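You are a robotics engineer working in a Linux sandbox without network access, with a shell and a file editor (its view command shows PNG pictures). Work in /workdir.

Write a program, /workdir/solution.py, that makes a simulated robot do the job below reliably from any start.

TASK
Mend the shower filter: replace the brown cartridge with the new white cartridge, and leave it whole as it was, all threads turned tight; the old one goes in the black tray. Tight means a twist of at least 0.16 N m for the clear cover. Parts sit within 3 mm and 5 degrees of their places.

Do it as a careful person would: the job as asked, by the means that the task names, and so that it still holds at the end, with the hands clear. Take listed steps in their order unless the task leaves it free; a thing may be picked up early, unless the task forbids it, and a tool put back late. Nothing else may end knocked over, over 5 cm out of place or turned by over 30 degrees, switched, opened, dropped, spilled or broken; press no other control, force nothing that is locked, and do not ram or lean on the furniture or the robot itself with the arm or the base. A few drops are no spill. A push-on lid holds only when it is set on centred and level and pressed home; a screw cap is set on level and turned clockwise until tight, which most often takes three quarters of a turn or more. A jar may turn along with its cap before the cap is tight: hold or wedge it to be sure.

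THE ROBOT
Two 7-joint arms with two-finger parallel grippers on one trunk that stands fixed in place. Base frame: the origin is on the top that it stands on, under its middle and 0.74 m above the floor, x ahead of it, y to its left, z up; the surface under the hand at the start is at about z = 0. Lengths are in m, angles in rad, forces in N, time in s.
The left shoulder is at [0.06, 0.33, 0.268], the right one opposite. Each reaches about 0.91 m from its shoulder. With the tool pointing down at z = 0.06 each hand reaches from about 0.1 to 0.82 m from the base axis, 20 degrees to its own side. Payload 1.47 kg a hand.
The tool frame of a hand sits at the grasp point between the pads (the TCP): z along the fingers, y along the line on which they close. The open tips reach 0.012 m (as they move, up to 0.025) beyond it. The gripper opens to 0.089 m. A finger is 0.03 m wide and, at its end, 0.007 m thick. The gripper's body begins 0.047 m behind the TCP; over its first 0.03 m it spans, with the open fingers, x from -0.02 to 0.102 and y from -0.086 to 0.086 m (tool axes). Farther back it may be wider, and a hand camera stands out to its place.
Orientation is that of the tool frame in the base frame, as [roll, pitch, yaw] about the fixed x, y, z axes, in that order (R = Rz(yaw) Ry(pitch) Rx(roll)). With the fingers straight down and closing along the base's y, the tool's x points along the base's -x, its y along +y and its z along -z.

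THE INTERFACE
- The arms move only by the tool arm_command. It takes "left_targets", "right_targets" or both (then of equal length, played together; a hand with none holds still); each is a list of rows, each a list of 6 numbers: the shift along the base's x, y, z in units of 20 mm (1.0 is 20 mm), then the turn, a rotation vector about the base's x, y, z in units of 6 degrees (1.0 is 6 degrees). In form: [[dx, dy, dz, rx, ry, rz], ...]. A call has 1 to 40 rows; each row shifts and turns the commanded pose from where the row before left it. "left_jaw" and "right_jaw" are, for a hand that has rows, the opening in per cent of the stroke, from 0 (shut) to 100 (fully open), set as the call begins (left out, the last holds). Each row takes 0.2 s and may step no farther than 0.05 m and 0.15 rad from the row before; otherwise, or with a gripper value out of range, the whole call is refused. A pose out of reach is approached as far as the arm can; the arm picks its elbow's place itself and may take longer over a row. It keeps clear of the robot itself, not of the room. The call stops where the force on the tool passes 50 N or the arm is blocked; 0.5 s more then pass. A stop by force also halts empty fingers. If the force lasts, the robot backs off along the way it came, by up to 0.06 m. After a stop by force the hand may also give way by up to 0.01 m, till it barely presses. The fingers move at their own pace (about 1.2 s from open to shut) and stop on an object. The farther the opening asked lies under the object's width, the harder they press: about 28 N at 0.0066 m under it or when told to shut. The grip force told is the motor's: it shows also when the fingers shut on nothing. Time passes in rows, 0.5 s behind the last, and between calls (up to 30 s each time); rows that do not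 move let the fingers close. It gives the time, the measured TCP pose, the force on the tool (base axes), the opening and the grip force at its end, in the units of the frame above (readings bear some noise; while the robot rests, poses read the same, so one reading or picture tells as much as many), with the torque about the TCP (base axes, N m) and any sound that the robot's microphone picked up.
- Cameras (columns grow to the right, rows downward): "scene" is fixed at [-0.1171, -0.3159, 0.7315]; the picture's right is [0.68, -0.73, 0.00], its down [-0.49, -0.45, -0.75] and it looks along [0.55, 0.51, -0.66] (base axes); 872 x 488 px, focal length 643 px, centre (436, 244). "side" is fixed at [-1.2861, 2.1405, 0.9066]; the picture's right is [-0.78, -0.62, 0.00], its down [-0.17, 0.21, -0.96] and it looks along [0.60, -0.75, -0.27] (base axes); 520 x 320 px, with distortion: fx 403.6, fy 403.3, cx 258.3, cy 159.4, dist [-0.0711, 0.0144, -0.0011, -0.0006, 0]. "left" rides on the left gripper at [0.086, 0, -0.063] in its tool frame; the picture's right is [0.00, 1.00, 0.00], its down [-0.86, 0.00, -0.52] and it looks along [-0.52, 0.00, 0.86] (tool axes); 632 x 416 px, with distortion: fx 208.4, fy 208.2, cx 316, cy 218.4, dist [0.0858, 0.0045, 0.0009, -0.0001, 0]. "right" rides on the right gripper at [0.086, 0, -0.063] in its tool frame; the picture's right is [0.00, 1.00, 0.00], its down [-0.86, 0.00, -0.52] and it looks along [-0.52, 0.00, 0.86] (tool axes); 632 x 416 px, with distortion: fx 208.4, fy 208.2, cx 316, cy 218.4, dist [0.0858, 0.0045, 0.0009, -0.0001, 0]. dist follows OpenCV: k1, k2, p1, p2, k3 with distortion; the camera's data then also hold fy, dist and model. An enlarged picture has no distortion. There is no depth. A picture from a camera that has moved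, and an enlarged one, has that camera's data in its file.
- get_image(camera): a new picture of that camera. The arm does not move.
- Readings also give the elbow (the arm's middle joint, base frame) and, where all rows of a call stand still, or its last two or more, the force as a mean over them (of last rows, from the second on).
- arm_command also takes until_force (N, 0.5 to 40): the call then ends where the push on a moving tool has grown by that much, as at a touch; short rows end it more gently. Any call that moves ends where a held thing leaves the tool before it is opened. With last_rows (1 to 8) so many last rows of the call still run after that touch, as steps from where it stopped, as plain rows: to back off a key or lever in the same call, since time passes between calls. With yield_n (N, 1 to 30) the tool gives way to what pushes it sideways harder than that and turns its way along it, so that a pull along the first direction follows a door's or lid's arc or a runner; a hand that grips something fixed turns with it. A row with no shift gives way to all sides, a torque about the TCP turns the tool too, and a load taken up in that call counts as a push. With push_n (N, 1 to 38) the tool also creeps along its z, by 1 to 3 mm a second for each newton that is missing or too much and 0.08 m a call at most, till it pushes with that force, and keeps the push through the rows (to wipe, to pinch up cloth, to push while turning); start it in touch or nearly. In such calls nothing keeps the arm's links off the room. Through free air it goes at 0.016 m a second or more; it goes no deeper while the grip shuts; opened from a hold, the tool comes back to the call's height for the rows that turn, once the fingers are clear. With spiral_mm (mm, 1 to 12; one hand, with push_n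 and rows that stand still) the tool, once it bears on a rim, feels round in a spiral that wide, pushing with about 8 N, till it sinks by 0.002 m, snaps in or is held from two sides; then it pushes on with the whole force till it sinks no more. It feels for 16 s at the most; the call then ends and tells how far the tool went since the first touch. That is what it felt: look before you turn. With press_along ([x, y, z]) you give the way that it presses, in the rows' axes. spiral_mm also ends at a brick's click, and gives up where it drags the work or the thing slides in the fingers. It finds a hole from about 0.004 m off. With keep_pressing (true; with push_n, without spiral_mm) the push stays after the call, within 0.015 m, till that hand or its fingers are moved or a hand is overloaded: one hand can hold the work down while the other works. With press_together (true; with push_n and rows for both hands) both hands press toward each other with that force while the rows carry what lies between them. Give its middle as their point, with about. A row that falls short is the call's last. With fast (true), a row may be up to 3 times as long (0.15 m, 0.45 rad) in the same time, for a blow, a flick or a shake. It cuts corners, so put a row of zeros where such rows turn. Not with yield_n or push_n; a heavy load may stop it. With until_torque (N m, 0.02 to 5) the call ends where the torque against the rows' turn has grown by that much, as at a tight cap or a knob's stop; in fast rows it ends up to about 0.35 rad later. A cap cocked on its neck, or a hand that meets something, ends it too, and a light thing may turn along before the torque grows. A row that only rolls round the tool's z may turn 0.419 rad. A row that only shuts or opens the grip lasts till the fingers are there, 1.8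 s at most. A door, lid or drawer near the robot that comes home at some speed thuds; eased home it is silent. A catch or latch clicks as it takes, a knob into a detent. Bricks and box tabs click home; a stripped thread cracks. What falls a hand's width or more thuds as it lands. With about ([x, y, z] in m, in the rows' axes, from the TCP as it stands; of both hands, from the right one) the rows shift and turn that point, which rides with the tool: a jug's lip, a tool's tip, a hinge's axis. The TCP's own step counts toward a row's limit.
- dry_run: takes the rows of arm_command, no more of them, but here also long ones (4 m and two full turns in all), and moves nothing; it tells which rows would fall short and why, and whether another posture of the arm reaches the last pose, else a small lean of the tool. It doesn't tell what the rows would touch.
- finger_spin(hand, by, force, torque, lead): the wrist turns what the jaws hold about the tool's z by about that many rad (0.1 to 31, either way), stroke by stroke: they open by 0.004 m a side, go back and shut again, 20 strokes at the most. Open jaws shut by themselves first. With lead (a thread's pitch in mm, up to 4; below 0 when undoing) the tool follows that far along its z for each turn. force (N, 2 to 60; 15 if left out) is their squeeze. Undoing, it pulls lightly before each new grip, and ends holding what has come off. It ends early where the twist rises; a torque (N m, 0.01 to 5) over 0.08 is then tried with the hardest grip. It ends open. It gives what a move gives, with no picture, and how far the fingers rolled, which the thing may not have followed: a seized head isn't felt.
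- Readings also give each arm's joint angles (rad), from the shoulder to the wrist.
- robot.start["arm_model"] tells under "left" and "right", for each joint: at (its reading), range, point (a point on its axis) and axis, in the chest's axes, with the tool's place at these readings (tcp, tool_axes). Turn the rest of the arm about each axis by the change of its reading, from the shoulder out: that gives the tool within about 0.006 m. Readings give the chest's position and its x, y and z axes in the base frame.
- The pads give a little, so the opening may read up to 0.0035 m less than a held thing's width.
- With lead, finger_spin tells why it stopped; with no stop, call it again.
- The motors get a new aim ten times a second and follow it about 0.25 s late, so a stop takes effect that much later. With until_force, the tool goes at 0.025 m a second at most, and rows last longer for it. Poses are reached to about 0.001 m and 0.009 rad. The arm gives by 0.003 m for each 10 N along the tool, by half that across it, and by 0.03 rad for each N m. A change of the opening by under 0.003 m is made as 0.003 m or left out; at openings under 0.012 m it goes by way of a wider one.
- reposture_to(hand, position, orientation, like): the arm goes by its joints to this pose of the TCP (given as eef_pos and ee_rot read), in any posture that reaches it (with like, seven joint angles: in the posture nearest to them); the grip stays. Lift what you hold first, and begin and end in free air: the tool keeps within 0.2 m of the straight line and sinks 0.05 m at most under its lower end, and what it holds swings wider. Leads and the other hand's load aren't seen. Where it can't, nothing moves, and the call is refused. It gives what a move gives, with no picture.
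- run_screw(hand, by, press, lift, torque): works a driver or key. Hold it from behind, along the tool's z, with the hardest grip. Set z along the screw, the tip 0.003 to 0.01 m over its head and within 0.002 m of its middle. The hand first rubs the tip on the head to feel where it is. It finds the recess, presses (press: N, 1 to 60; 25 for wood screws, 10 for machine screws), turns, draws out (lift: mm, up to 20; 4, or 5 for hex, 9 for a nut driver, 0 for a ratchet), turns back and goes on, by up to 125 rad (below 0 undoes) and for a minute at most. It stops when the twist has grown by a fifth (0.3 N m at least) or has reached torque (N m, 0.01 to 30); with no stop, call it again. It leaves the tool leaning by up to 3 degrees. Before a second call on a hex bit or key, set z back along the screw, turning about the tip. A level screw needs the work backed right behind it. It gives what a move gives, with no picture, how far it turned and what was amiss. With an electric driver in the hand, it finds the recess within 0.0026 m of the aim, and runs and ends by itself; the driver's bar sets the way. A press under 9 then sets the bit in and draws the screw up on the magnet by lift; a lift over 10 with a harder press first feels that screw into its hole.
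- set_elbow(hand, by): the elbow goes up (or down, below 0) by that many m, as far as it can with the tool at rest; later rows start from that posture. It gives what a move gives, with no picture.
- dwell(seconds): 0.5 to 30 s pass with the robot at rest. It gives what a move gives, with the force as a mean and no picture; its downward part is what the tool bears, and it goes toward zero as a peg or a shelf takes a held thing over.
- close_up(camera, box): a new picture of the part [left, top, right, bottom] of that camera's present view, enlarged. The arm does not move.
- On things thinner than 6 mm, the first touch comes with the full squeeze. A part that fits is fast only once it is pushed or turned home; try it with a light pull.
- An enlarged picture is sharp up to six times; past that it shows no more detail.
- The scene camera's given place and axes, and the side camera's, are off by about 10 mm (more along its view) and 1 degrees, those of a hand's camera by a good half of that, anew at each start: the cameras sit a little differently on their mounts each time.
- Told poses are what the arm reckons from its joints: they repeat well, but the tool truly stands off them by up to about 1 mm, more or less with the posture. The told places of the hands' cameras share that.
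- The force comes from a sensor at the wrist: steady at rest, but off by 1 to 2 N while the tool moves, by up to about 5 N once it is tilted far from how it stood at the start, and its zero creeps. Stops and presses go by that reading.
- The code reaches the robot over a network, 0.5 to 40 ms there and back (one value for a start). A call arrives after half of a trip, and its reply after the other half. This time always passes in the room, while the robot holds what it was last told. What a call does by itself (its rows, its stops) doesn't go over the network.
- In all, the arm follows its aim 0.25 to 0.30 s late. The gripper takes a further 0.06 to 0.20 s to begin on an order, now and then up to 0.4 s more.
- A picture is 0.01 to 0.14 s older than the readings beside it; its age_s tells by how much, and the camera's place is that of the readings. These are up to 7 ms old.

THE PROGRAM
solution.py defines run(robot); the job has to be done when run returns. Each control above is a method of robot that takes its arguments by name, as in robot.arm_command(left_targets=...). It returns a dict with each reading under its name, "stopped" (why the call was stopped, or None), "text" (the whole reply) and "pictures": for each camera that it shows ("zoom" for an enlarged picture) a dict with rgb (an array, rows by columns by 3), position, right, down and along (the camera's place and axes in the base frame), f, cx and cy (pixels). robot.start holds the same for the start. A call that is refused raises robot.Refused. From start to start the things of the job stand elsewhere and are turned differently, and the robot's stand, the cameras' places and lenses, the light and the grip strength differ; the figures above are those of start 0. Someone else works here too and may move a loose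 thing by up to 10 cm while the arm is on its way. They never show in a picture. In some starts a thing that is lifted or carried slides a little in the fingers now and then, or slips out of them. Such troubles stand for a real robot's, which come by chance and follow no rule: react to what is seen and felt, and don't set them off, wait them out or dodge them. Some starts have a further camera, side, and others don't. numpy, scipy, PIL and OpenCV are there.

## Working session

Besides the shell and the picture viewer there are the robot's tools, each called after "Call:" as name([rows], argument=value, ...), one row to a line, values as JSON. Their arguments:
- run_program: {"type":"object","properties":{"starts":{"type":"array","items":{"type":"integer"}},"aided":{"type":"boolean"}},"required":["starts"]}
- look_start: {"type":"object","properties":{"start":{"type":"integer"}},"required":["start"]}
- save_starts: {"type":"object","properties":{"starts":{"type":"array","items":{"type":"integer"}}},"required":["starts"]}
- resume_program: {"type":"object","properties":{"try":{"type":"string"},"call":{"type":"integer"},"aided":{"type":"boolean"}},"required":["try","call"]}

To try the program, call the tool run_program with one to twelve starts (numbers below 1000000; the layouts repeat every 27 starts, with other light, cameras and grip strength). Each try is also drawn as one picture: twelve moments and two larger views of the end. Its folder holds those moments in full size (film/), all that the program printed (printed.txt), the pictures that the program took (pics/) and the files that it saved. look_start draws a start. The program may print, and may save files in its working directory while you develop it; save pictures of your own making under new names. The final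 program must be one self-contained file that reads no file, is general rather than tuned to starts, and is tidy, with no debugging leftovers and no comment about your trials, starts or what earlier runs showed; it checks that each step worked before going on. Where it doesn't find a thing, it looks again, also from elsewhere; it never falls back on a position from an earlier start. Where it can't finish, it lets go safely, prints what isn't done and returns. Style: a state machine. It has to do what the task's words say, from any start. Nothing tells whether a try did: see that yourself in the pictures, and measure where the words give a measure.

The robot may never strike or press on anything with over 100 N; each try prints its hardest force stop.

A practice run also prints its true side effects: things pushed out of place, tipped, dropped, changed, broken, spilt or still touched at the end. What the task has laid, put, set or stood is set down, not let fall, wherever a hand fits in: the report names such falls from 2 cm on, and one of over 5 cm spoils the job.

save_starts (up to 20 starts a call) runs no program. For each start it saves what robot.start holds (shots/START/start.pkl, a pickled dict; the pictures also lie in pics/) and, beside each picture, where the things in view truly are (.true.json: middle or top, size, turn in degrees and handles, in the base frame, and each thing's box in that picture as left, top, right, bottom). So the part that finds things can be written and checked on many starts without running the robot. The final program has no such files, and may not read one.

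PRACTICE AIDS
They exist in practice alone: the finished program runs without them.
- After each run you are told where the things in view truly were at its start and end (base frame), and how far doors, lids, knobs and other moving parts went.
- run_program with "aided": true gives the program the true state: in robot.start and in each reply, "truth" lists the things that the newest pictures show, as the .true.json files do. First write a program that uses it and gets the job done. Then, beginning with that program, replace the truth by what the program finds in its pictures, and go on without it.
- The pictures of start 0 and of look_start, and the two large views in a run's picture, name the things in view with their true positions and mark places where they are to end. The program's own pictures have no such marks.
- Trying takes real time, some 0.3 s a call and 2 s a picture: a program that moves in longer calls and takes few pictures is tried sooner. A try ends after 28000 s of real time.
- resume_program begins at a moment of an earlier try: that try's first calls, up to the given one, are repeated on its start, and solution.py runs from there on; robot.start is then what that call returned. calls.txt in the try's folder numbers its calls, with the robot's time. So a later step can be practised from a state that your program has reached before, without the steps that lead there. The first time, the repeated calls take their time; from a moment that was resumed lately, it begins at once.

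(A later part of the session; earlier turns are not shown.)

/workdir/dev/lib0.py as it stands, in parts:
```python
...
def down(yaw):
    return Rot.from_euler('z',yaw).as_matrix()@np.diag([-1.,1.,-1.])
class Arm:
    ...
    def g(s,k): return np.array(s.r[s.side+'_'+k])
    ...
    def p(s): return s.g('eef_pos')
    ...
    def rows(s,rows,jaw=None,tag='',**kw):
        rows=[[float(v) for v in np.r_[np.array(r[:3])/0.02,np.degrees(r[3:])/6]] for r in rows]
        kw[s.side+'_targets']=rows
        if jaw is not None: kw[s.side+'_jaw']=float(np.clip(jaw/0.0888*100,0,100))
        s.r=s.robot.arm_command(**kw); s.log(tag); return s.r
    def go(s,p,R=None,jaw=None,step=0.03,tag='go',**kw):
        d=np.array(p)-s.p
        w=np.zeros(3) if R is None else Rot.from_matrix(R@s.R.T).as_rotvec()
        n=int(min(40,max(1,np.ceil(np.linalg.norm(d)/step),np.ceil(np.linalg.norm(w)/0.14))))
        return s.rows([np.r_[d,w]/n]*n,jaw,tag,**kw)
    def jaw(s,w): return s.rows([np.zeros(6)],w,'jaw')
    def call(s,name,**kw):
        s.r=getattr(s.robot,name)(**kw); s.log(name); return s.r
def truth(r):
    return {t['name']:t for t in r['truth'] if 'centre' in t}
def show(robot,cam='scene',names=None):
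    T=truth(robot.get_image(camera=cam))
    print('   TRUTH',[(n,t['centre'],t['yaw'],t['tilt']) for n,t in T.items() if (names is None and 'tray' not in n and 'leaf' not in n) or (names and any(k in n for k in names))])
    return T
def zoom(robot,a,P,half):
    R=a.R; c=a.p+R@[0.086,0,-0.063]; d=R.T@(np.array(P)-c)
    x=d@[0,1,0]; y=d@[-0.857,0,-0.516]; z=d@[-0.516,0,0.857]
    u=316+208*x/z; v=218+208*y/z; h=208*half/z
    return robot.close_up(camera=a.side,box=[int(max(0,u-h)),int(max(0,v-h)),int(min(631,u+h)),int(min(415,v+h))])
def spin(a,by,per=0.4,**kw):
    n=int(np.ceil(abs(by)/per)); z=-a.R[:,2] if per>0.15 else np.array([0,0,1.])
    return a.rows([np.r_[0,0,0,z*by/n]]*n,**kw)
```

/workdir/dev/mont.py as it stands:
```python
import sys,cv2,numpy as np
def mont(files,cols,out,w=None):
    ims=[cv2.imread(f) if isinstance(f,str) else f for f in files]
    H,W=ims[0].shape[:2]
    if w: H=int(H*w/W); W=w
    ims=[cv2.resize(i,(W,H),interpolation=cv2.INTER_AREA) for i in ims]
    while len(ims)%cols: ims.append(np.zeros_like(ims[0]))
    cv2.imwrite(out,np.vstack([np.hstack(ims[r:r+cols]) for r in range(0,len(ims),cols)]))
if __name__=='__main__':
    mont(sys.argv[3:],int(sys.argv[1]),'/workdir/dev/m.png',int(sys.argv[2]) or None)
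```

Call:
run_program(starts=[1,2,3,4,5,27,54,81], aided=true)

```text
start 1: the program ran to its end; ended at 21 s after 16 calls; force stops 0; side effects: showerfilter leaflet is still touched; picture: runs/006_start1/film.png
truly, at the start (base frame, m): shower filter body middle [0.551, -0.084, 0.024], turned 95.0 degrees; white cartridge middle [0.465, -0.217, 0.054], turned 91.0 degrees; steel sieve middle [0.551, -0.084, 0.087], turned 95.0 degrees; red seal middle [0.551, -0.084, 0.097], turned 95.0 degrees; clear cover middle [0.551, -0.084, 0.078], turned 95.0 degrees; brown cartridge middle [0.551, -0.084, 0.061], turned 95.0 degrees; black tray top [0.458, 0.118, 0.005], turned 50.0 degrees; black tray middle [0.458, 0.118, 0.011], turned 50.0 degrees; spares tray middle [0.436, -0.263, 0.008], turned 91.0 degrees; shower filter leaflet middle [0.188, 0.018, 0.133], turned 91.0 degrees
truly, at the end (base frame, m): shower filter body middle [0.551, -0.084, 0.024], turned 95.0 degrees; white cartridge middle [0.465, -0.217, 0.054], turned 91.0 degrees; steel sieve middle [0.551, -0.084, 0.087], turned 95.0 degrees; clear cover middle [0.551, -0.084, 0.078], turned 95.0 degrees; brown cartridge middle [0.551, -0.084, 0.061], turned 95.0 degrees; black tray top [0.458, 0.118, 0.005], turned 50.0 degrees; spares tray middle [0.436, -0.263, 0.008], turned 91.0 degrees; black tray middle [0.458, 0.118, 0.011], turned 50.0 degrees; shower filter leaflet middle [0.231, 0.042, 0.159], turned 92.0 degrees
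grip 23.0 body yaw 95.0
[(0.01, 0), (0.0, 0), (0.01, 0), (0.0, 0), (-0.01, 0), (0.0, 0), (0.01, 0), (0.0, 0), (0.0, 0)]
   TRUTH [('shower filter body', [0.551, -0.084, 0.024], 95.0, 0), ('clear cover', [0.551, -0.084, 0.078], 95.0, 0)]

start 2: the program ran to its end; ended at 19 s after 16 calls; force stops 0; side effects: filter bell is still touched; picture: runs/006_start2/film.png
truly, at the start (base frame, m): shower filter body middle [0.346, 0.134, 0.024], turned -95.0 degrees; white cartridge middle [0.241, 0.279, 0.054], turned -90.0 degrees; steel sieve middle [0.346, 0.134, 0.087], turned -95.0 degrees; clear cover middle [0.346, 0.134, 0.078], turned -95.0 degrees; brown cartridge middle [0.346, 0.134, 0.061], turned -95.0 degrees; black tray top [0.212, -0.059, 0.005], turned -76.0 degrees; shower filter leaflet middle [0.537, 0.023, 0.133], turned -85.0 degrees; spares tray middle [0.271, 0.324, 0.008], turned -90.0 degrees; black tray middle [0.212, -0.059, 0.011], turned -76.0 degrees
truly, at the end (base frame, m): shower filter body middle [0.352, 0.13, 0.023], turned -87.0 degrees; white cartridge middle [0.241, 0.279, 0.054], turned -90.0 degrees; steel sieve middle [0.352, 0.13, 0.087], turned -87.0 degrees; red seal middle [0.352, 0.13, 0.097], turned -87.0 degrees; clear cover middle [0.352, 0.13, 0.078], turned -59.0 degrees; brown cartridge middle [0.352, 0.13, 0.06], turned -87.0 degrees; black tray top [0.212, -0.059, 0.005], turned -76.0 degrees; shower filter leaflet middle [0.537, 0.023, 0.133], turned -85.0 degrees; spares tray middle [0.271, 0.324, 0.008], turned -90.0 degrees; black tray middle [0.212, -0.059, 0.011], turned -76.0 degrees
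grip 27.6 body yaw -95.0
[(-0.24, 34), (-0.3, 40), (-0.34, 39), (-0.29, 40), (-0.24, 39), (-0.21, 39), (-0.16, 40), (-0.12, 39), (-0.07, 40)]
   TRUTH [('shower filter body', [0.352, 0.13, 0.023], -87.0, 0), ('clear cover', [0.352, 0.13, 0.078], -59.0, 0)]

start 3: the program ran to its end; ended at 17 s after 16 calls; force stops 0; side effects: filter bell is still touched; picture: runs/006_start3/film.png
truly, at the start (base frame, m): shower filter body middle [0.223, 0.12, 0.024], turned -95.0 degrees; white cartridge middle [0.234, 0.266, 0.054], turned -94.0 degrees; steel sieve middle [0.223, 0.12, 0.087], turned -95.0 degrees; red seal middle [0.223, 0.12, 0.097], turned -95.0 degrees; clear cover middle [0.223, 0.12, 0.078], turned -95.0 degrees; brown cartridge middle [0.223, 0.12, 0.061], turned -95.0 degrees; black tray top [0.257, -0.085, 0.005], turned -95.0 degrees; shower filter leaflet middle [0.552, 0.143, 0.133], turned -101.0 degrees; spares tray middle [0.267, 0.309, 0.008], turned -94.0 degrees; black tray middle [0.257, -0.085, 0.011], turned -95.0 degrees
truly, at the end (base frame, m): shower filter body middle [0.223, 0.12, 0.023], turned -93.0 degrees; white cartridge middle [0.234, 0.266, 0.054], turned -94.0 degrees; steel sieve middle [0.223, 0.12, 0.087], turned -93.0 degrees; red seal middle [0.223, 0.12, 0.097], turned -93.0 degrees; clear cover middle [0.223, 0.12, 0.078], turned -74.0 degrees; brown cartridge middle [0.223, 0.12, 0.06], turned -93.0 degrees; black tray top [0.257, -0.085, 0.005], turned -95.0 degrees; spares tray middle [0.267, 0.309, 0.008], turned -94.0 degrees; black tray middle [0.257, -0.085, 0.011], turned -95.0 degrees; shower filter leaflet middle [0.552, 0.143, 0.133], turned -101.0 degrees
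grip 22.4 body yaw -95.0
[(0.0, 0), (0.0, 0), (0.0, 0), (-0.31, 27), (-0.29, 38), (-0.27, 38), (-0.28, 38), (-0.23, 38), (-0.18, 37)]
   TRUTH [('shower filter body', [0.223, 0.12, 0.023], -93.0, 0), ('clear cover', [0.223, 0.12, 0.078], -74.0, 0)]

start 4: the program ran to its end; ended at 19 s after 16 calls; force stops 0; side effects: filter bell is still touched; picture: runs/006_start4/film.png
truly, at the start (base frame, m): shower filter body middle [0.296, 0.112, 0.024], turned -69.0 degrees; white cartridge middle [0.246, 0.266, 0.054], turned -87.0 degrees; steel sieve middle [0.296, 0.112, 0.087], turned -69.0 degrees; red seal middle [0.296, 0.112, 0.097], turned -69.0 degrees; clear cover middle [0.296, 0.112, 0.078], turned -69.0 degrees; brown cartridge middle [0.296, 0.112, 0.061], turned -69.0 degrees; black tray top [0.231, -0.105, 0.005], turned -77.0 degrees; shower filter leaflet middle [0.548, 0.14, 0.133], turned -100.0 degrees; spares tray middle [0.274, 0.312, 0.008], turned -87.0 degrees; black tray middle [0.231, -0.105, 0.011], turned -77.0 degrees; toy boat middle [0.2, 0.65, 0.018], turned -20.0 degrees
truly, at the end (base frame, m): shower filter body middle [0.3, 0.108, 0.023], turned -63.0 degrees; white cartridge middle [0.246, 0.266, 0.054], turned -87.0 degrees; steel sieve middle [0.3, 0.108, 0.087], turned -63.0 degrees; red seal middle [0.3, 0.108, 0.097], turned -63.0 degrees; clear cover middle [0.3, 0.108, 0.078], turned -31.0 degrees; brown cartridge middle [0.3, 0.108, 0.06], turned -63.0 degrees; black tray top [0.231, -0.105, 0.005], turned -77.0 degrees; spares tray middle [0.274, 0.312, 0.008], turned -87.0 degrees; black tray middle [0.231, -0.105, 0.011], turned -77.0 degrees; shower filter leaflet middle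 [0.548, 0.14, 0.133], turned -100.0 degrees
grip 27.6 body yaw -69.0
[(-0.25, 35), (-0.29, 38), (-0.28, 39), (-0.26, 40), (-0.23, 40), (-0.17, 37), (-0.14, 37), (-0.08, 37), (-0.06, 40)]
   TRUTH [('shower filter body', [0.3, 0.108, 0.023], -63.0, 0), ('clear cover', [0.3, 0.108, 0.078], -31.0, 0)]

start 5: the program ran to its end; ended at 20 s after 16 calls; force stops 0; side effects: filter bell is still touched; picture: runs/006_start5/film.png
truly, at the start (base frame, m): shower filter body middle [0.2, 0.045, 0.024], turned -119.0 degrees; white cartridge middle [0.29, 0.189, 0.054], turned -84.0 degrees; steel sieve middle [0.2, 0.045, 0.087], turned -119.0 degrees; red seal middle [0.2, 0.045, 0.097], turned -119.0 degrees; clear cover middle [0.2, 0.045, 0.078], turned -119.0 degrees; brown cartridge middle [0.2, 0.045, 0.061], turned -119.0 degrees; black tray top [0.306, -0.107, 0.005], turned -89.0 degrees; spares tray middle [0.315, 0.237, 0.008], turned -84.0 degrees; shower filter leaflet middle [0.595, 0.005, 0.133], turned -83.0 degrees; black tray middle [0.306, -0.107, 0.011], turned -89.0 degrees
truly, at the end (base frame, m): shower filter body middle [0.2, 0.045, 0.023], turned -111.0 degrees; white cartridge middle [0.29, 0.189, 0.054], turned -84.0 degrees; steel sieve middle [0.2, 0.045, 0.087], turned -111.0 degrees; red seal middle [0.2, 0.045, 0.097], turned -111.0 degrees; clear cover middle [0.2, 0.045, 0.078], turned -96.0 degrees; brown cartridge middle [0.2, 0.045, 0.06], turned -111.0 degrees; black tray top [0.306, -0.107, 0.005], turned -89.0 degrees; black tray middle [0.306, -0.107, 0.011], turned -89.0 degrees; spares tray middle [0.315, 0.237, 0.008], turned -84.0 degrees; shower filter leaflet middle [0.595, 0.005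, 0.133], turned -83.0 degrees
grip 27.2 body yaw -119.0
[(-0.05, 20), (0.01, 20), (0.1, 19), (-0.21, 20), (-0.26, 21), (-0.31, 32), (-0.3, 38), (-0.25, 38), (-0.21, 38)]
   TRUTH [('shower filter body', [0.2, 0.045, 0.023], -111.0, 0), ('clear cover', [0.2, 0.045, 0.078], -96.0, 0)]

start 27: the program ran to its end; ended at 20 s after 16 calls; force stops 0; side effects: filter bell is still touched; picture: runs/006_start27/film.png
truly, at the start (base frame, m): shower filter body middle [0.373, 0.172, 0.024], turned -86.0 degrees; white cartridge middle [0.29, 0.33, 0.054], turned -84.0 degrees; steel sieve middle [0.373, 0.172, 0.087], turned -86.0 degrees; red seal middle [0.373, 0.172, 0.097], turned -86.0 degrees; clear cover middle [0.373, 0.172, 0.078], turned -86.0 degrees; brown cartridge middle [0.373, 0.172, 0.061], turned -86.0 degrees; black tray top [0.348, -0.063, 0.005], turned -57.0 degrees; spares tray middle [0.316, 0.377, 0.008], turned -84.0 degrees; black tray middle [0.348, -0.063, 0.011], turned -57.0 degrees; shower filter leaflet middle [0.598, 0.224, 0.133], turned -89.0 degrees; toy boat middle [0.25, 0.7, 0.018], turned -20.0 degrees
truly, at the end (base frame, m): shower filter body middle [0.379, 0.169, 0.023], turned -79.0 degrees; white cartridge middle [0.29, 0.33, 0.054], turned -84.0 degrees; steel sieve middle [0.379, 0.169, 0.087], turned -79.0 degrees; red seal middle [0.379, 0.169, 0.097], turned -79.0 degrees; clear cover middle [0.379, 0.169, 0.078], turned -51.0 degrees; brown cartridge middle [0.379, 0.169, 0.06], turned -79.0 degrees; black tray top [0.348, -0.063, 0.005], turned -57.0 degrees; shower filter leaflet middle [0.598, 0.224, 0.133], turned -89.0 degrees; spares tray middle [0.316, 0.377, 0.008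], turned -84.0 degrees; black tray middle [0.348, -0.063, 0.011], turned -57.0 degrees
grip 26.8 body yaw -86.0
[(-0.2, 37), (-0.32, 36), (-0.34, 34), (-0.28, 38), (-0.25, 38), (-0.2, 39), (-0.17, 38), (-0.14, 39), (-0.08, 39)]
   TRUTH [('shower filter body', [0.379, 0.169, 0.023], -79.0, 0), ('clear cover', [0.379, 0.169, 0.078], -51.0, 0)]

start 54: the program ran to its end; ended at 19 s after 16 calls; force stops 0; side effects: filter bell is still touched; picture: runs/006_start54/film.png
truly, at the start (base frame, m): shower filter body middle [0.373, 0.172, 0.024], turned -86.0 degrees; white cartridge middle [0.29, 0.33, 0.054], turned -84.0 degrees; steel sieve middle [0.373, 0.172, 0.087], turned -86.0 degrees; red seal middle [0.373, 0.172, 0.097], turned -86.0 degrees; clear cover middle [0.373, 0.172, 0.078], turned -86.0 degrees; brown cartridge middle [0.373, 0.172, 0.061], turned -86.0 degrees; black tray top [0.348, -0.063, 0.005], turned -57.0 degrees; black tray middle [0.348, -0.063, 0.011], turned -57.0 degrees; spares tray middle [0.316, 0.377, 0.008], turned -84.0 degrees; shower filter leaflet middle [0.598, 0.224, 0.133], turned -89.0 degrees; toy boat middle [0.25, 0.7, 0.018], turned -20.0 degrees
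truly, at the end (base frame, m): shower filter body middle [0.375, 0.168, 0.024], turned -77.0 degrees; white cartridge middle [0.29, 0.33, 0.054], turned -84.0 degrees; steel sieve middle [0.377, 0.168, 0.088], turned -77.0 degrees; red seal middle [0.377, 0.168, 0.098], turned -77.0 degrees; clear cover middle [0.377, 0.168, 0.078], turned -77.0 degrees; brown cartridge middle [0.376, 0.168, 0.061], turned -77.0 degrees; black tray top [0.348, -0.063, 0.005], turned -57.0 degrees; shower filter leaflet middle [0.598, 0.224, 0.133], turned -89.0 degrees; spares tray middle [0.316, 0.377, 0.008], turned -84.0 degrees; black tray middle [0.348, -0.063, 0.011], turned -57.0 degrees
grip 22.3 body yaw -86.0
[(-0.01, 0), (0.0, 0), (-0.01, -1), (0.0, 0), (0.0, 0), (0.0, 0), (-0.01, 5), (-0.03, 32), (-0.05, 37)]
   TRUTH [('shower filter body', [0.375, 0.168, 0.024], -77.0, 1), ('clear cover', [0.377, 0.168, 0.078], -77.0, 1)]

start 81: the program ran to its end; ended at 21 s after 16 calls; force stops 0; side effects: filter bell is still touched; picture: runs/006_start81/film.png
truly, at the start (base frame, m): shower filter body middle [0.373, 0.172, 0.024], turned -86.0 degrees; white cartridge middle [0.29, 0.33, 0.054], turned -84.0 degrees; steel sieve middle [0.373, 0.172, 0.087], turned -86.0 degrees; red seal middle [0.373, 0.172, 0.097], turned -86.0 degrees; clear cover middle [0.373, 0.172, 0.078], turned -86.0 degrees; brown cartridge middle [0.373, 0.172, 0.061], turned -86.0 degrees; black tray top [0.348, -0.063, 0.005], turned -57.0 degrees; black tray middle [0.348, -0.063, 0.011], turned -57.0 degrees; spares tray middle [0.316, 0.377, 0.008], turned -84.0 degrees; shower filter leaflet middle [0.598, 0.224, 0.133], turned -89.0 degrees; toy boat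 middle [0.25, 0.7, 0.018], turned -20.0 degrees
truly, at the end (base frame, m): shower filter body middle [0.379, 0.168, 0.023], turned -79.0 degrees; white cartridge middle [0.29, 0.33, 0.054], turned -84.0 degrees; steel sieve middle [0.379, 0.168, 0.087], turned -79.0 degrees; red seal middle [0.379, 0.168, 0.097], turned -79.0 degrees; clear cover middle [0.379, 0.168, 0.078], turned -51.0 degrees; brown cartridge middle [0.379, 0.168, 0.06], turned -79.0 degrees; black tray top [0.348, -0.063, 0.005], turned -57.0 degrees; shower filter leaflet middle [0.598, 0.224, 0.133], turned -89.0 degrees; spares tray middle [0.316, 0.377, 0.008], turned -84.0 degrees; black tray middle [0.348, -0.063, 0.011], turned -57.0 degrees; fondue board middle [0.26, 0.16, -0.218], turned -90.0 degrees
grip 21.8 body yaw -86.0
[(-0.08, 37), (-0.32, 38), (-0.31, 37), (-0.29, 37), (-0.25, 37), (-0.2, 37), (-0.17, 40), (-0.12, 38), (-0.08, 38)]
   TRUTH [('shower filter body', [0.379, 0.168, 0.023], -79.0, 0), ('clear cover', [0.379, 0.168, 0.078], -51.0, 0)]
```

View /workdir/runs/006_start1/film.png

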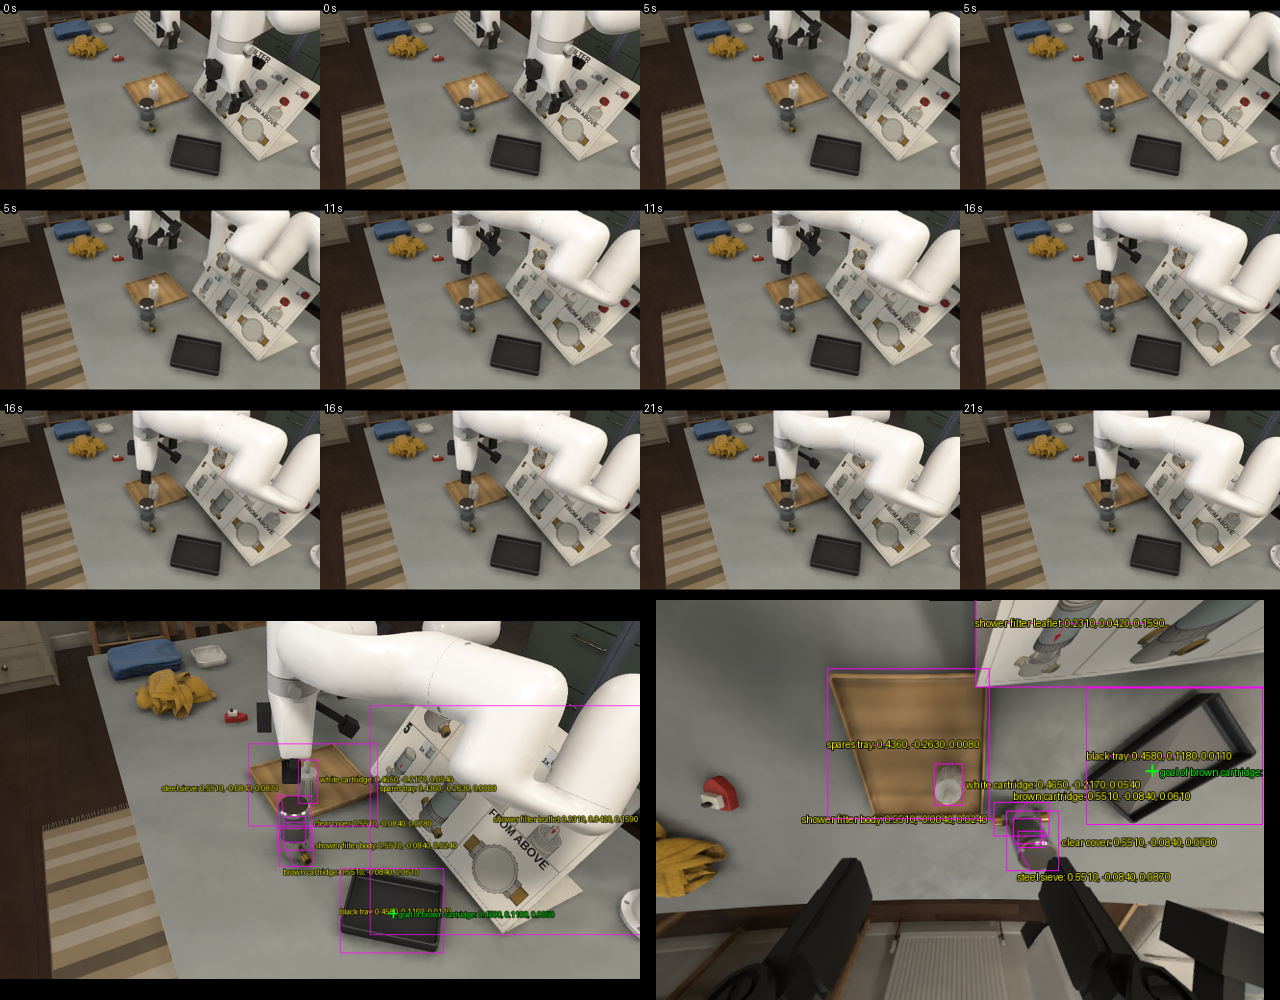

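View /workdir/runs/006_start54/film.png

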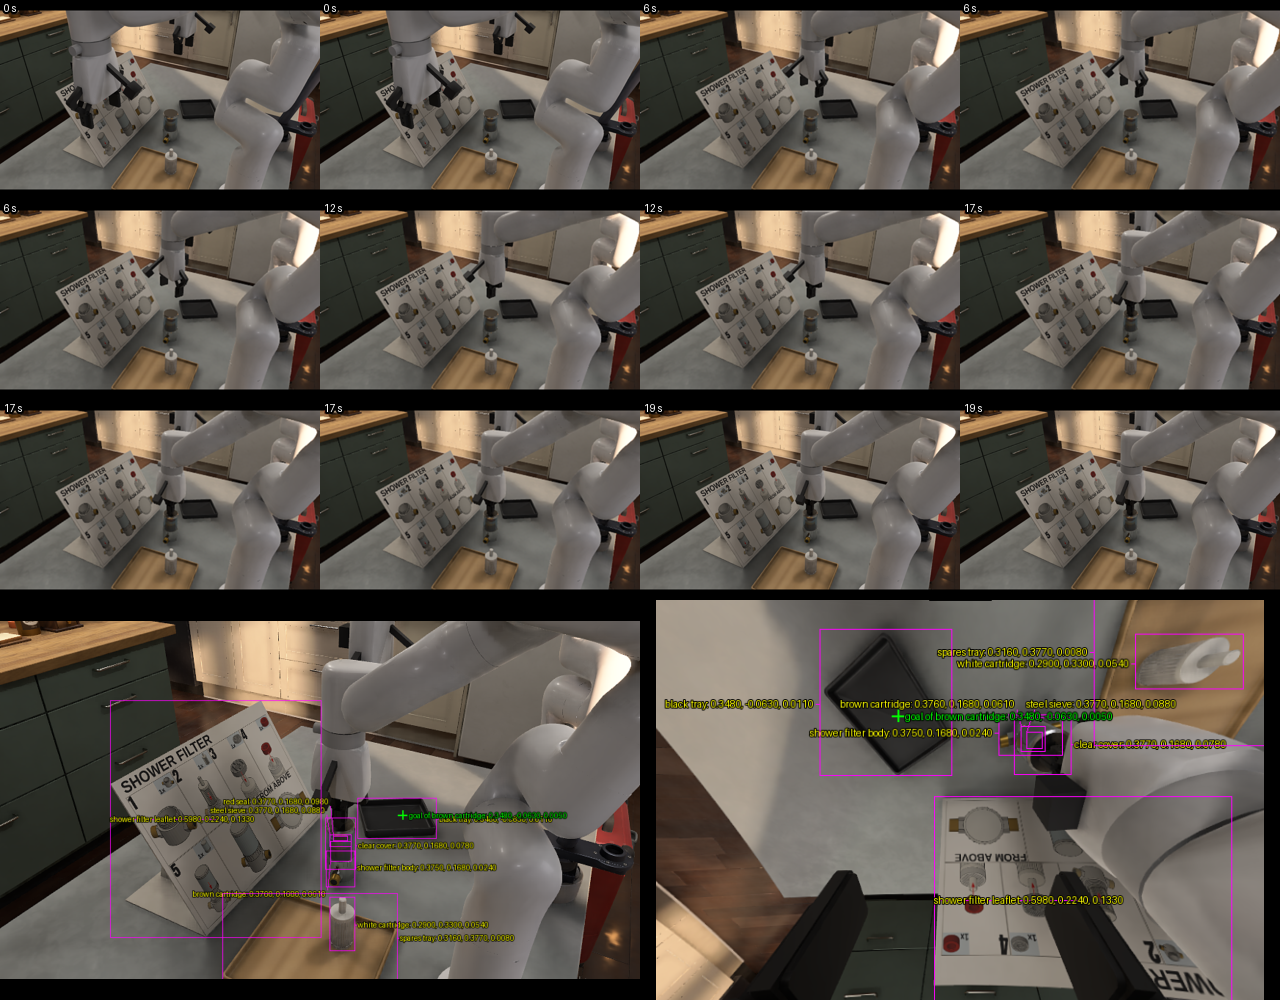

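```bash
cd /workdir; cat dev/lib0.py > solution.py; cat >> solution.py <<'E'
def run(robot):
    T=truth(robot.start); B=np.array(T['clear cover']['centre'][:2])
    b=Arm(robot,'right'); b.go([0.35,-0.4,0.35])
    a=Arm(robot,'left')
    a.go([*B,0.2],down(-0.6))
    spin(a,-5.2,0.14)
    a.go([*B,0.12],down(a.yaw))
    a.go([*B,0.083],down(a.yaw),step=0.01)
    a.jaw(0.0)
    a.rows([np.zeros(6)]*6,push_n=38,keep_pressing=True)
    a.rows([[0,0,0,0,0,0.07]]*10,push_n=38)
    a.rows([[0,0,0.004,0,0,0]]*3,jaw=0.08)
    a.jaw(0.08)
    B=np.array(show(robot,'scene',['body','cover'])['clear cover']['centre'][:2])
    a.go([*B,0.10],down(a.yaw-0.7))
    a.jaw(0.0)
    for i in range(10):
        a.rows([[0,0,0,0,0,0.13]]*4,push_n=5)
        show(robot,'scene',['body','cover'])
    a.rows([[0,0,0.003,0,0,0]]*2); a.call('dwell',seconds=1)
    show(robot,'scene',['body','cover'])
E
```

```text
(no output)
```

Call:
run_program(starts=[0], aided=true)

```text
start 0: the program ran to its end; ended at 45 s after 36 calls; force stops 0; side effects: filter bell is still touched; picture: runs/007_start0/film.png
truly, at the start (base frame, m): shower filter body middle [0.373, 0.172, 0.024], turned -86.0 degrees; white cartridge middle [0.29, 0.33, 0.054], turned -84.0 degrees; steel sieve middle [0.373, 0.172, 0.087], turned -86.0 degrees; clear cover middle [0.373, 0.172, 0.078], turned -86.0 degrees; brown cartridge middle [0.373, 0.172, 0.061], turned -86.0 degrees; black tray top [0.348, -0.063, 0.005], turned -57.0 degrees; shower filter leaflet middle [0.598, 0.224, 0.133], turned -89.0 degrees; spares tray middle [0.316, 0.377, 0.008], turned -84.0 degrees; black tray middle [0.348, -0.063, 0.011], turned -57.0 degrees
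truly, at the end (base frame, m): shower filter body middle [0.376, 0.17, 0.026], turned -61.0 degrees; white cartridge middle [0.29, 0.33, 0.054], turned -84.0 degrees; steel sieve middle [0.376, 0.17, 0.09], turned -61.0 degrees; clear cover middle [0.376, 0.17, 0.083], turned -111.0 degrees; brown cartridge middle [0.376, 0.17, 0.063], turned -61.0 degrees; black tray top [0.348, -0.063, 0.005], turned -57.0 degrees; shower filter leaflet middle [0.598, 0.224, 0.133], turned -89.0 degrees; spares tray middle [0.316, 0.377, 0.008], turned -84.0 degrees; black tray middle [0.348, -0.063, 0.011], turned -57.0 degrees; fondue board middle [0.26, 0.16, -0.218], turned -90.0 degrees
j7 -1.705 {}
   TRUTH [('shower filter body', [0.376, 0.171, 0.024], -79.0, 0), ('clear cover', [0.376, 0.171, 0.078], -20.0, 0)]
 t 31.3 p [0.3759 0.17   0.0986] yaw 87.0 F [-0.6 -0.5  6.8] M [ 0.04  0.11 -0.05] w 0.0573 27.0 j7 -1.197 {}
   TRUTH [('shower filter body', [0.376, 0.171, 0.024], -79.0, 0), ('clear cover', [0.376, 0.171, 0.078], 10.0, 0)]
 t 32.7 p [0.3762 0.171  0.0988] yaw 116.8 F [1.5 1.3 6.2] M [ 0.06  0.13 -0.04] w 0.0573 27.4 j7 -0.691 {}
   TRUTH [('shower filter body', [0.376, 0.172, 0.024], -77.0, 0), ('clear cover', [0.376, 0.172, 0.079], 40.0, 0)]
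 t 34.0 p [0.3764 0.1715 0.099 ] yaw 146.8 F [1.5 1.4 5.9] M [ 0.15  0.02 -0.04] w 0.0573 27.3 j7 -0.185 {}
   TRUTH [('shower filter body', [0.376, 0.172, 0.024], -76.0, 0), ('clear cover', [0.376, 0.172, 0.079], 70.0, 0)]
 t 35.4 p [0.3753 0.1715 0.0994] yaw 176.6 F [-0.6  2.1  5.3] M [ 0.03  0.03 -0.02] w 0.0573 27.0 j7 0.325 {}
   TRUTH [('shower filter body', [0.374, 0.171, 0.024], -73.0, 0), ('clear cover', [0.374, 0.171, 0.079], 99.0, 0)]
 t 36.8 p [0.3747 0.1709 0.0996] yaw -153.7 F [-1.7  0.6  5.9] M [ 0.02  0.05 -0.04] w 0.0573 26.6 j7 0.831 {}
   TRUTH [('shower filter body', [0.374, 0.17, 0.024], -70.0, 0), ('clear cover', [0.374, 0.17, 0.079], 129.0, 0)]
 t 38.2 p [0.3752 0.17   0.0996] yaw -123.7 F [-2.7 -1.7  5.9] M [ 0.    0.03 -0.03] w 0.0573 26.8 j7 1.342 {}
   TRUTH [('shower filter body', [0.374, 0.169, 0.024], -67.0, 0), ('clear cover', [0.375, 0.169, 0.08], 159.0, 0)]
 t 39.5 p [0.3752 0.1704 0.0998] yaw -94.1 F [-1.9  0.5  6.2] M [ 0.03  0.05 -0.04] w 0.0573 26.7 j7 1.847 {}
   TRUTH [('shower filter body', [0.375, 0.169, 0.024], -65.0, 0), ('clear cover', [0.375, 0.169, 0.08], -171.0, 0)]
 t 40.9 p [0.375  0.1703 0.1001] yaw -64.1 F [-3.5 -0.9  7. ] M [ 0.01  0.08 -0.02] w 0.0573 27.7 j7 2.356 {}
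   TRUTH [('shower filter body', [0.375, 0.169, 0.024], -64.0, 0), ('clear cover', [0.375, 0.169, 0.08], -141.0, 0)]
 t 42.4 p [0.3756 0.1708 0.1004] yaw -34.1 F [-0.2 -1.2  5.6] M [ 0.05  0.06 -0.04] w 0.0573 26.8 j7 2.861 {}
   TRUTH [('shower filter body', [0.377, 0.17, 0.024], -60.0, 0), ('clear cover', [0.377, 0.17, 0.08], -111.0, 0)]
 t 43.3 p [0.3739 0.1718 0.1026] yaw -34.1 F [ 0.  -0.2 -4.6] M [0.04 0.   0.  ] w 0.0573 27.1 j7 2.854 {}
dwell t 44.8 p [0.3744 0.1709 0.1031] yaw -34.1 F [ 0.1 -0.3 -4.6] M [ 0.05  0.01 -0.01] w 0.0573 26.2 j7 2.854 {}
   TRUTH [('shower filter body', [0.376, 0.17, 0.026], -61.0, 0), ('clear cover', [0.376, 0.17, 0.083], -111.0, 0)]
```

```bash
cd /workdir; cat runs/007_start0/printed.txt | sed "s/shower filter //; s/clear //" | cut -c1-200 | sed -n 6,16p
```

```text
jaw t 18.7 p [0.373  0.1723 0.0834] yaw 27.9 F [ 0.1 -0.2  0.3] M [0.02 0.   0.  ] w 0.058 27.4 j7 -2.213 {}
 t 20.5 p [0.3766 0.171  0.0786] yaw 28.0 F [-11.4   7.9  38.6] M [0.35 0.38 0.01] w 0.058 28.6 j7 -2.201 {}
 t 23.0 p [0.3797 0.1692 0.0789] yaw 67.6 F [-6.2  3.8 39.8] M [ 0.53  0.53 -0.09] w 0.058 27.6 j7 -1.504 {}
 t 24.2 p [0.3751 0.1711 0.0748] yaw 67.6 F [ 2.2 -1.7  4.1] M [0.03 0.03 0.01] w 0.0805 0.1 j7 -1.517 {}
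jaw t 24.9 p [0.3751 0.1712 0.0748] yaw 67.6 F [ 2.2 -1.7  4. ] M [0.04 0.02 0.02] w 0.0805 0.1 j7 -1.517 {}
   TRUTH [('body', [0.378, 0.169, 0.024], -76.0, 1), ('cover', [0.377, 0.17, 0.079], -46.0, 1)]
go t 26.7 p [0.3744 0.1708 0.0975] yaw 27.9 F [ 0.1 -0.1  0. ] M [0.03 0.01 0.  ] w 0.0805 0.1 j7 -2.203 {}
jaw t 28.6 p [0.3748 0.1703 0.0983] yaw 27.9 F [-0.7 -0.4  3. ] M [ 0.05 -0.01  0.01] w 0.0573 27.3 j7 -2.206 {}
 t 29.9 p [0.3752 0.17   0.0985] yaw 57.2 F [ 0.9 -0.8  4.1] M [ 0.07  0.1  -0.05] w 0.0573 26.4 j7 -1.705 {}
   TRUTH [('body', [0.376, 0.171, 0.024], -79.0, 0), ('cover', [0.376, 0.171, 0.078], -20.0, 0)]
 t 31.3 p [0.3759 0.17   0.0986] yaw 87.0 F [-0.6 -0.5  6.8] M [ 0.04  0.11 -0.05] w 0.0573 27.0 j7 -1.197 {}
```

```bash
cd /workdir; cat dev/lib0.py > solution.py; cat >> solution.py <<'E'
def run(robot):
    a=Arm(robot,'left')
    a.rows([[0,0,-0.002,0,0,0]]*2)
    a.jaw(0.08); spin(a,-4.5)
    B=np.array(show(robot,'scene',['body','cover'])['clear cover']['centre'][:2])
    a.go([*B,0.10],down(a.yaw))
    a.jaw(0.0)
    for i in range(12):
        a.rows([[0,0,0,0,0,0.13]]*3,push_n=5)
        a.rows([[0,0,0.003,0,0,0]]*2)
        show(robot,'scene',['body','cover'])
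        if a.g('force')[2]>-3: break
        a.rows([[0,0,-0.002,0,0,0]]*2)
    a.rows([[0,0,0.01,0,0,0]]*9)
    zoom(robot,a,[*B,0.12],0.05)
    a.go([0.2,0.05,a.p[2]])
    a.go([0.2,0.05,0.075])
    a.go([0.2,0.05,0.055],step=0.002,until_force=3)
    a.jaw(0.08)
    a.go([0.2,0.05,0.17])
    B=np.array(show(robot,'scene')['red seal']['centre'][:2])
    a.go([*B,0.17],down(a.yaw))
    a.go([*B,0.14],down(a.yaw))
    zoom(robot,a,[*B,0.085],0.05)
E
```

```text
(no output)
```

Call:
resume_program(try="007_start0", call=36, aided=true)

```text
start 0: the program ran to its end; ended at 101 s after 65 calls; force stops 0; side effects: none; picture: runs/008_start0/film.png
truly, at the start (base frame, m): shower filter body middle [0.373, 0.172, 0.024], turned -86.0 degrees; white cartridge middle [0.29, 0.33, 0.054], turned -84.0 degrees; steel sieve middle [0.373, 0.172, 0.087], turned -86.0 degrees; clear cover middle [0.373, 0.172, 0.078], turned -86.0 degrees; brown cartridge middle [0.373, 0.172, 0.061], turned -86.0 degrees; black tray top [0.348, -0.063, 0.005], turned -57.0 degrees; shower filter leaflet middle [0.598, 0.224, 0.133], turned -89.0 degrees; spares tray middle [0.316, 0.377, 0.008], turned -84.0 degrees; black tray middle [0.348, -0.063, 0.011], turned -57.0 degrees
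truly, at the end (base frame, m): shower filter body middle [0.199, 0.048, 0.024], turned -33.0 degrees; white cartridge middle [0.29, 0.33, 0.054], turned -84.0 degrees; steel sieve middle [0.199, 0.048, 0.087], turned -33.0 degrees; clear cover middle [0.199, 0.048, 0.082], turned 159.0 degrees; brown cartridge middle [0.199, 0.048, 0.061], turned -33.0 degrees; black tray top [0.348, -0.063, 0.005], turned -57.0 degrees; black tray middle [0.348, -0.063, 0.011], turned -57.0 degrees; spares tray middle [0.316, 0.377, 0.008], turned -84.0 degrees; fondue board middle [0.26, 0.16, -0.218], turned -90.0 degrees; shower filter leaflet middle [0.598, 0.224, 0.133], turned -89.0 degrees; fork tray middle [0.26, -0.155, -0.238], turned -90.0 degrees
 M [0.04 0.04 0.01] w 0.058 27.7 j7 2.295 {}
 t 84.8 p [0.3768 0.1698 0.1021] yaw -46.7 F [-2.2  1.4  5.4] M [ 0.04  0.08 -0.04] w 0.058 26.9 j7 2.667 {}
 t 85.8 p [0.3756 0.17   0.1043] yaw -46.5 F [ 0.1 -0.2 -4.7] M [ 0.02  0.01 -0.01] w 0.058 27.0 j7 2.665 {}
   TRUTH [('shower filter body', [0.376, 0.17, 0.026], -37.0, 0), ('clear cover', [0.376, 0.17, 0.084], 135.0, 0)]
 t 86.8 p [0.3765 0.1696 0.1021] yaw -46.6 F [-0.3 -0.1 -1.3] M [ 0.02  0.03 -0.01] w 0.058 27.0 j7 2.669 {}
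 t 87.9 p [0.3778 0.1692 0.1022] yaw -24.1 F [ 0.5 -0.5  5.1] M [ 0.03  0.09 -0.04] w 0.058 27.4 j7 3.047 {}
 t 88.9 p [0.375  0.1701 0.1033] yaw -24.1 F [ 0.1  0.  -4.6] M [ 0.03  0.02 -0.01] w 0.058 27.5 j7 3.04 {}
   TRUTH [('shower filter body', [0.375, 0.17, 0.025], -34.0, 0), ('clear cover', [0.375, 0.17, 0.083], 157.0, 0)]
 t 89.8 p [0.3769 0.1702 0.102 ] yaw -24.1 F [-1.2  0.6  1.7] M [ 0.01  0.03 -0.01] w 0.058 27.0 j7 3.044 {}
 t 92.2 p [0.3753 0.1698 0.1923] yaw -24.1 F [ 0.2 -0.2 -4.8] M [0.04 0.02 0.  ] w 0.058 27.1 j7 2.985 {}
go t 94.5 p [0.2008 0.0502 0.1907] yaw -24.1 F [ 0.3  0.  -4.4] M [0.02 0.04 0.  ] w 0.058 27.5 j7 3.056 {}
go t 95.9 p [0.202  0.0466 0.0853] yaw -24.2 F [ 0.5 -0.5 19.1] M [ 0.08 -0.01 -0.05] w 0.058 28.1 j7 2.965 {}
go t 96.8 p [0.2008 0.0485 0.0844] yaw -24.2 F [ 0.2 -0.1 -4.1] M [ 0.01 -0.02 -0.01] w 0.058 27.4 j7 2.967 {'stopped': "stopped in row 2 (left hand): the force on the tool changed by as much as was asked; the commanded pose now lies on the row's line, as far along as the tool got", 'stopped in row 2 (left hand)': "the force on the tool changed by as much as was asked; the commanded pose now lies on the row's line, as far along as the tool got"}
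jaw t 98.2 p [0.2008 0.0495 0.0856] yaw -24.0 F [0.1 0.  0.3] M [0.01 0.01 0.  ] w 0.08 0.1 j7 2.971 {}
go t 99.3 p [0.2    0.0497 0.1696] yaw -24.0 F [ 0.1 -0.2  0.2] M [ 0.03  0.   -0.01] w 0.08 0.0 j7 3.021 {}
   TRUTH [('shower filter body', [0.199, 0.048, 0.024], -33.0, 0), ('white cartridge', [0.29, 0.33, 0.054], -84.0, 0), ('steel sieve', [0.199, 0.048, 0.087], -33.0, 0), ('red seal', [0.199, 0.048, 0.097], -33.0, 0), ('clear cover', [0.199, 0.048, 0.082], 159.0, 0), ('brown cartridge', [0.199, 0.048, 0.061], -33.0, 0), ('fondue board', [0.26, 0.16, -0.218], -90.0, 0)]
go t 100.1 p [0.1986 0.0483 0.1693] yaw -24.0 F [ 0.2 -0.1  0.3] M [0.02 0.03 0.  ] w 0.08 0.1 j7 3.026 {}
go t 100.9 p [0.1991 0.0479 0.1404] yaw -24.0 F [0.3 0.2 0.3] M [-0.02  0.04  0.01] w 0.08 0.1 j7 3.014 {}
```

```bash
cd /workdir; grep -n " 89.8 s" runs/008_start0/calls.txt; cat dev/lib0.py > solution.py; cat >> solution.py <<'E'
def run(robot):
    a=Arm(robot,'left'); off=False; log=a.log
    for k in range(3):
        a.jaw(0.08); spin(a,-5.0)
        B=np.array(show(robot,'scene',['body','cover'])['clear cover']['centre'][:2])
        a.go([*B,0.104],down(a.yaw))
        a.jaw(0.0); a.log=lambda t:None
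        for i in range(12):
            a.rows([[0,0,0,0,0,0.13]]*3,push_n=5); m=a.g('moment')[2]
            a.rows([[0,0,0.003,0,0,0]]*2); print(m,a.g('force')[2],end=' ')
            show(robot,'scene',['body','cover'])
            if a.g('force')[2]>-3: off=True; break
            a.rows([[0,0,-0.002,0,0,0]]*2)
        a.log=log
        if off: break
    else: return
    a.rows([[0,0,0.01,0,0,0]]*9)
    zoom(robot,a,[*B,0.12],0.05)
    a.go([0.2,0.05,a.p[2]])
    a.go([0.2,0.05,0.075])
    a.go([0.2,0.05,0.055],step=0.002,until_force=3)
    a.jaw(0.08)
    a.go([0.2,0.05,0.17])
    B=np.array(show(robot,'scene')['red seal']['centre'][:2])
    a.go([*B,0.17],down(a.yaw))
    a.go([*B,0.14],down(a.yaw))
    zoom(robot,a,[*B,0.085],0.05)
E
```

```text
90:90 89.8 s arm_command
```

Call:
resume_program(try="008_start0", call=90, aided=true)

```text
start 0: the program ran to its end; ended at 207 s after 129 calls; force stops 0; side effects: none; picture: runs/009_start0/film.png
truly, at the start (base frame, m): shower filter body middle [0.373, 0.172, 0.024], turned -86.0 degrees; white cartridge middle [0.29, 0.33, 0.054], turned -84.0 degrees; steel sieve middle [0.373, 0.172, 0.087], turned -86.0 degrees; clear cover middle [0.373, 0.172, 0.078], turned -86.0 degrees; brown cartridge middle [0.373, 0.172, 0.061], turned -86.0 degrees; black tray top [0.348, -0.063, 0.005], turned -57.0 degrees; shower filter leaflet middle [0.598, 0.224, 0.133], turned -89.0 degrees; spares tray middle [0.316, 0.377, 0.008], turned -84.0 degrees; black tray middle [0.348, -0.063, 0.011], turned -57.0 degrees
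truly, at the end (base frame, m): shower filter body middle [0.378, 0.169, 0.024], turned 2.0 degrees; white cartridge middle [0.29, 0.33, 0.054], turned -84.0 degrees; steel sieve middle [0.378, 0.169, 0.087], turned 2.0 degrees; red seal middle [0.378, 0.169, 0.097], turned 2.0 degrees; clear cover middle [0.2, 0.049, 0.043], turned 18.0 degrees; brown cartridge middle [0.378, 0.169, 0.061], turned 2.0 degrees; black tray top [0.348, -0.063, 0.005], turned -57.0 degrees; shower filter leaflet middle [0.598, 0.224, 0.133], turned -89.0 degrees; spares tray middle [0.316, 0.377, 0.008], turned -84.0 degrees; black tray middle [0.348, -0.063, 0.011], turned -57.0 degrees; fondue board middle [0.26, 0.16, -0.218], turned -90.0 degrees
, 0.088], -49.0, 0)]
-0.04 -4.7    TRUTH [('shower filter body', [0.377, 0.17, 0.026], 0.0, 0), ('clear cover', [0.377, 0.17, 0.089], -27.0, 0)]
jaw t 181.2 p [0.3774 0.1694 0.1068] yaw -60.6 F [0.  0.1 0.1] M [ 0.   -0.01 -0.01] w 0.0805 0.2 j7 2.452 {}
 t 184.4 p [0.3774 0.1702 0.1065] yaw 12.6 F [0.  0.2 0.2] M [-0.02  0.01  0.  ] w 0.0805 0.1 j7 -2.445 {}
   TRUTH [('shower filter body', [0.377, 0.17, 0.024], 0.0, 0), ('clear cover', [0.377, 0.17, 0.087], -27.0, 0)]
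go t 185.1 p [0.377  0.1692 0.1046] yaw 12.8 F [0.1 0.1 0.1] M [-0.01  0.    0.  ] w 0.0805 0.0 j7 -2.435 {}
jaw t 187.1 p [0.3769 0.1694 0.104 ] yaw 12.8 F [0.  0.3 0.2] M [-0.03  0.02  0.  ] w 0.0575 27.8 j7 -2.435 {}
-0.02 -4.8    TRUTH [('shower filter body', [0.376, 0.17, 0.025], 1.0, 0), ('clear cover', [0.377, 0.17, 0.088], -4.0, 0)]
-0.03 -0.6    TRUTH [('shower filter body', [0.378, 0.169, 0.024], 2.0, 0), ('clear cover', [0.377, 0.169, 0.09], 18.0, 0)]
 t 194.8 p [0.3766 0.1696 0.1973] yaw 57.7 F [ 0.1  0.1 -0.6] M [-0.01  0.01 -0.01] w 0.0575 27.0 j7 -1.67 {}
go t 197.0 p [0.1997 0.0499 0.1978] yaw 57.7 F [ 0.1  0.2 -0.7] M [0. 0. 0.] w 0.0575 27.8 j7 -1.213 {}
go t 198.7 p [0.2007 0.0506 0.0739] yaw 57.7 F [ 0.1 -0.2 -0.5] M [0.04 0.   0.01] w 0.0575 27.7 j7 -1.173 {}
go t 201.1 p [0.2    0.0491 0.0601] yaw 57.7 F [ 0.1 -0.2  0.5] M [ 0.02 -0.01  0.  ] w 0.0575 27.2 j7 -1.15 {'stopped': "stopped in row 10 (left hand): the force on the tool changed by as much as was asked; the commanded pose now lies on the row's line, as far along as the tool got", 'stopped in row 10 (left hand)': "the force on the tool changed by as much as was asked; the commanded pose now lies on the row's line, as far along as the tool got"}
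jaw t 202.5 p [0.2    0.0491 0.06  ] yaw 57.7 F [0.1 0.  0.3] M [0.01 0.   0.  ] w 0.08 0.1 j7 -1.15 {}
go t 203.8 p [0.1999 0.0507 0.1704] yaw 57.7 F [0.1 0.1 0.4] M [-0.01  0.   -0.01] w 0.08 0.0 j7 -1.21 {}
   TRUTH [('shower filter body', [0.378, 0.169, 0.024], 2.0, 0), ('white cartridge', [0.29, 0.33, 0.054], -84.0, 0), ('steel sieve', [0.378, 0.169, 0.087], 2.0, 0), ('red seal', [0.378, 0.169, 0.097], 2.0, 0), ('clear cover', [0.2, 0.049, 0.043], 18.0, 0), ('brown cartridge', [0.378, 0.169, 0.061], 2.0, 0), ('fondue board', [0.26, 0.16, -0.218], -90.0, 0)]
go t 206.0 p [0.3786 0.1692 0.1705] yaw 57.7 F [ 0.1 -0.1  0.4] M [0.03 0.   0.01] w 0.08 0.0 j7 -1.67 {}
go t 207.0 p [0.3779 0.1687 0.1398] yaw 57.7 F [0.  0.1 0.3] M [ 0.   -0.01  0.  ] w 0.08 0.1 j7 -1.67 {}
```

```bash
cd /workdir; grep TRUTH runs/009_start0/printed.txt | sed "s/shower filter //; s/clear //; s/TRUTH//" | cut -c1-110 | awk 'NR%3==1'; tail -2 runs/009_start0/calls.txt; python3 dev/mont.py 2 0 runs/009_start0/pics/*zoom.png
```

```text
    [('body', [0.377, 0.17, 0.024], -34.0, 0), ('cover', [0.377, 0.17, 0.082], 157.0, 0)]
-0.04 -4.5     [('body', [0.377, 0.17, 0.025], -29.0, 0), ('cover', [0.377, 0.17, 0.084], -136.0, 0)]
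-0.05 -4.6     [('body', [0.377, 0.17, 0.025], -23.0, 0), ('cover', [0.377, 0.17, 0.085], -69.0, 0)]
-0.05 -4.8     [('body', [0.376, 0.17, 0.025], -19.0, 0), ('cover', [0.376, 0.17, 0.085], -2.0, 0)]
-0.05 -4.7     [('body', [0.376, 0.17, 0.025], -17.0, 0), ('cover', [0.376, 0.17, 0.086], 65.0, 0)]
-0.05 -4.5     [('body', [0.376, 0.169, 0.025], -14.0, 0), ('cover', [0.377, 0.169, 0.086], 110.0, 0)]
-0.04 -4.6     [('body', [0.377, 0.169, 0.024], -7.0, 0), ('cover', [0.377, 0.169, 0.086], 177.0, 0)]
-0.04 -4.7     [('body', [0.378, 0.17, 0.025], -3.0, 0), ('cover', [0.378, 0.17, 0.087], -116.0, 0)]
-0.03 -4.6     [('body', [0.377, 0.171, 0.025], -1.0, 0), ('cover', [0.377, 0.171, 0.088], -49.0, 0)]
-0.02 -4.8     [('body', [0.376, 0.17, 0.025], 1.0, 0), ('cover', [0.377, 0.17, 0.088], -4.0, 0)]
218 207.0 s arm_command
219 207.0 s close_up
```

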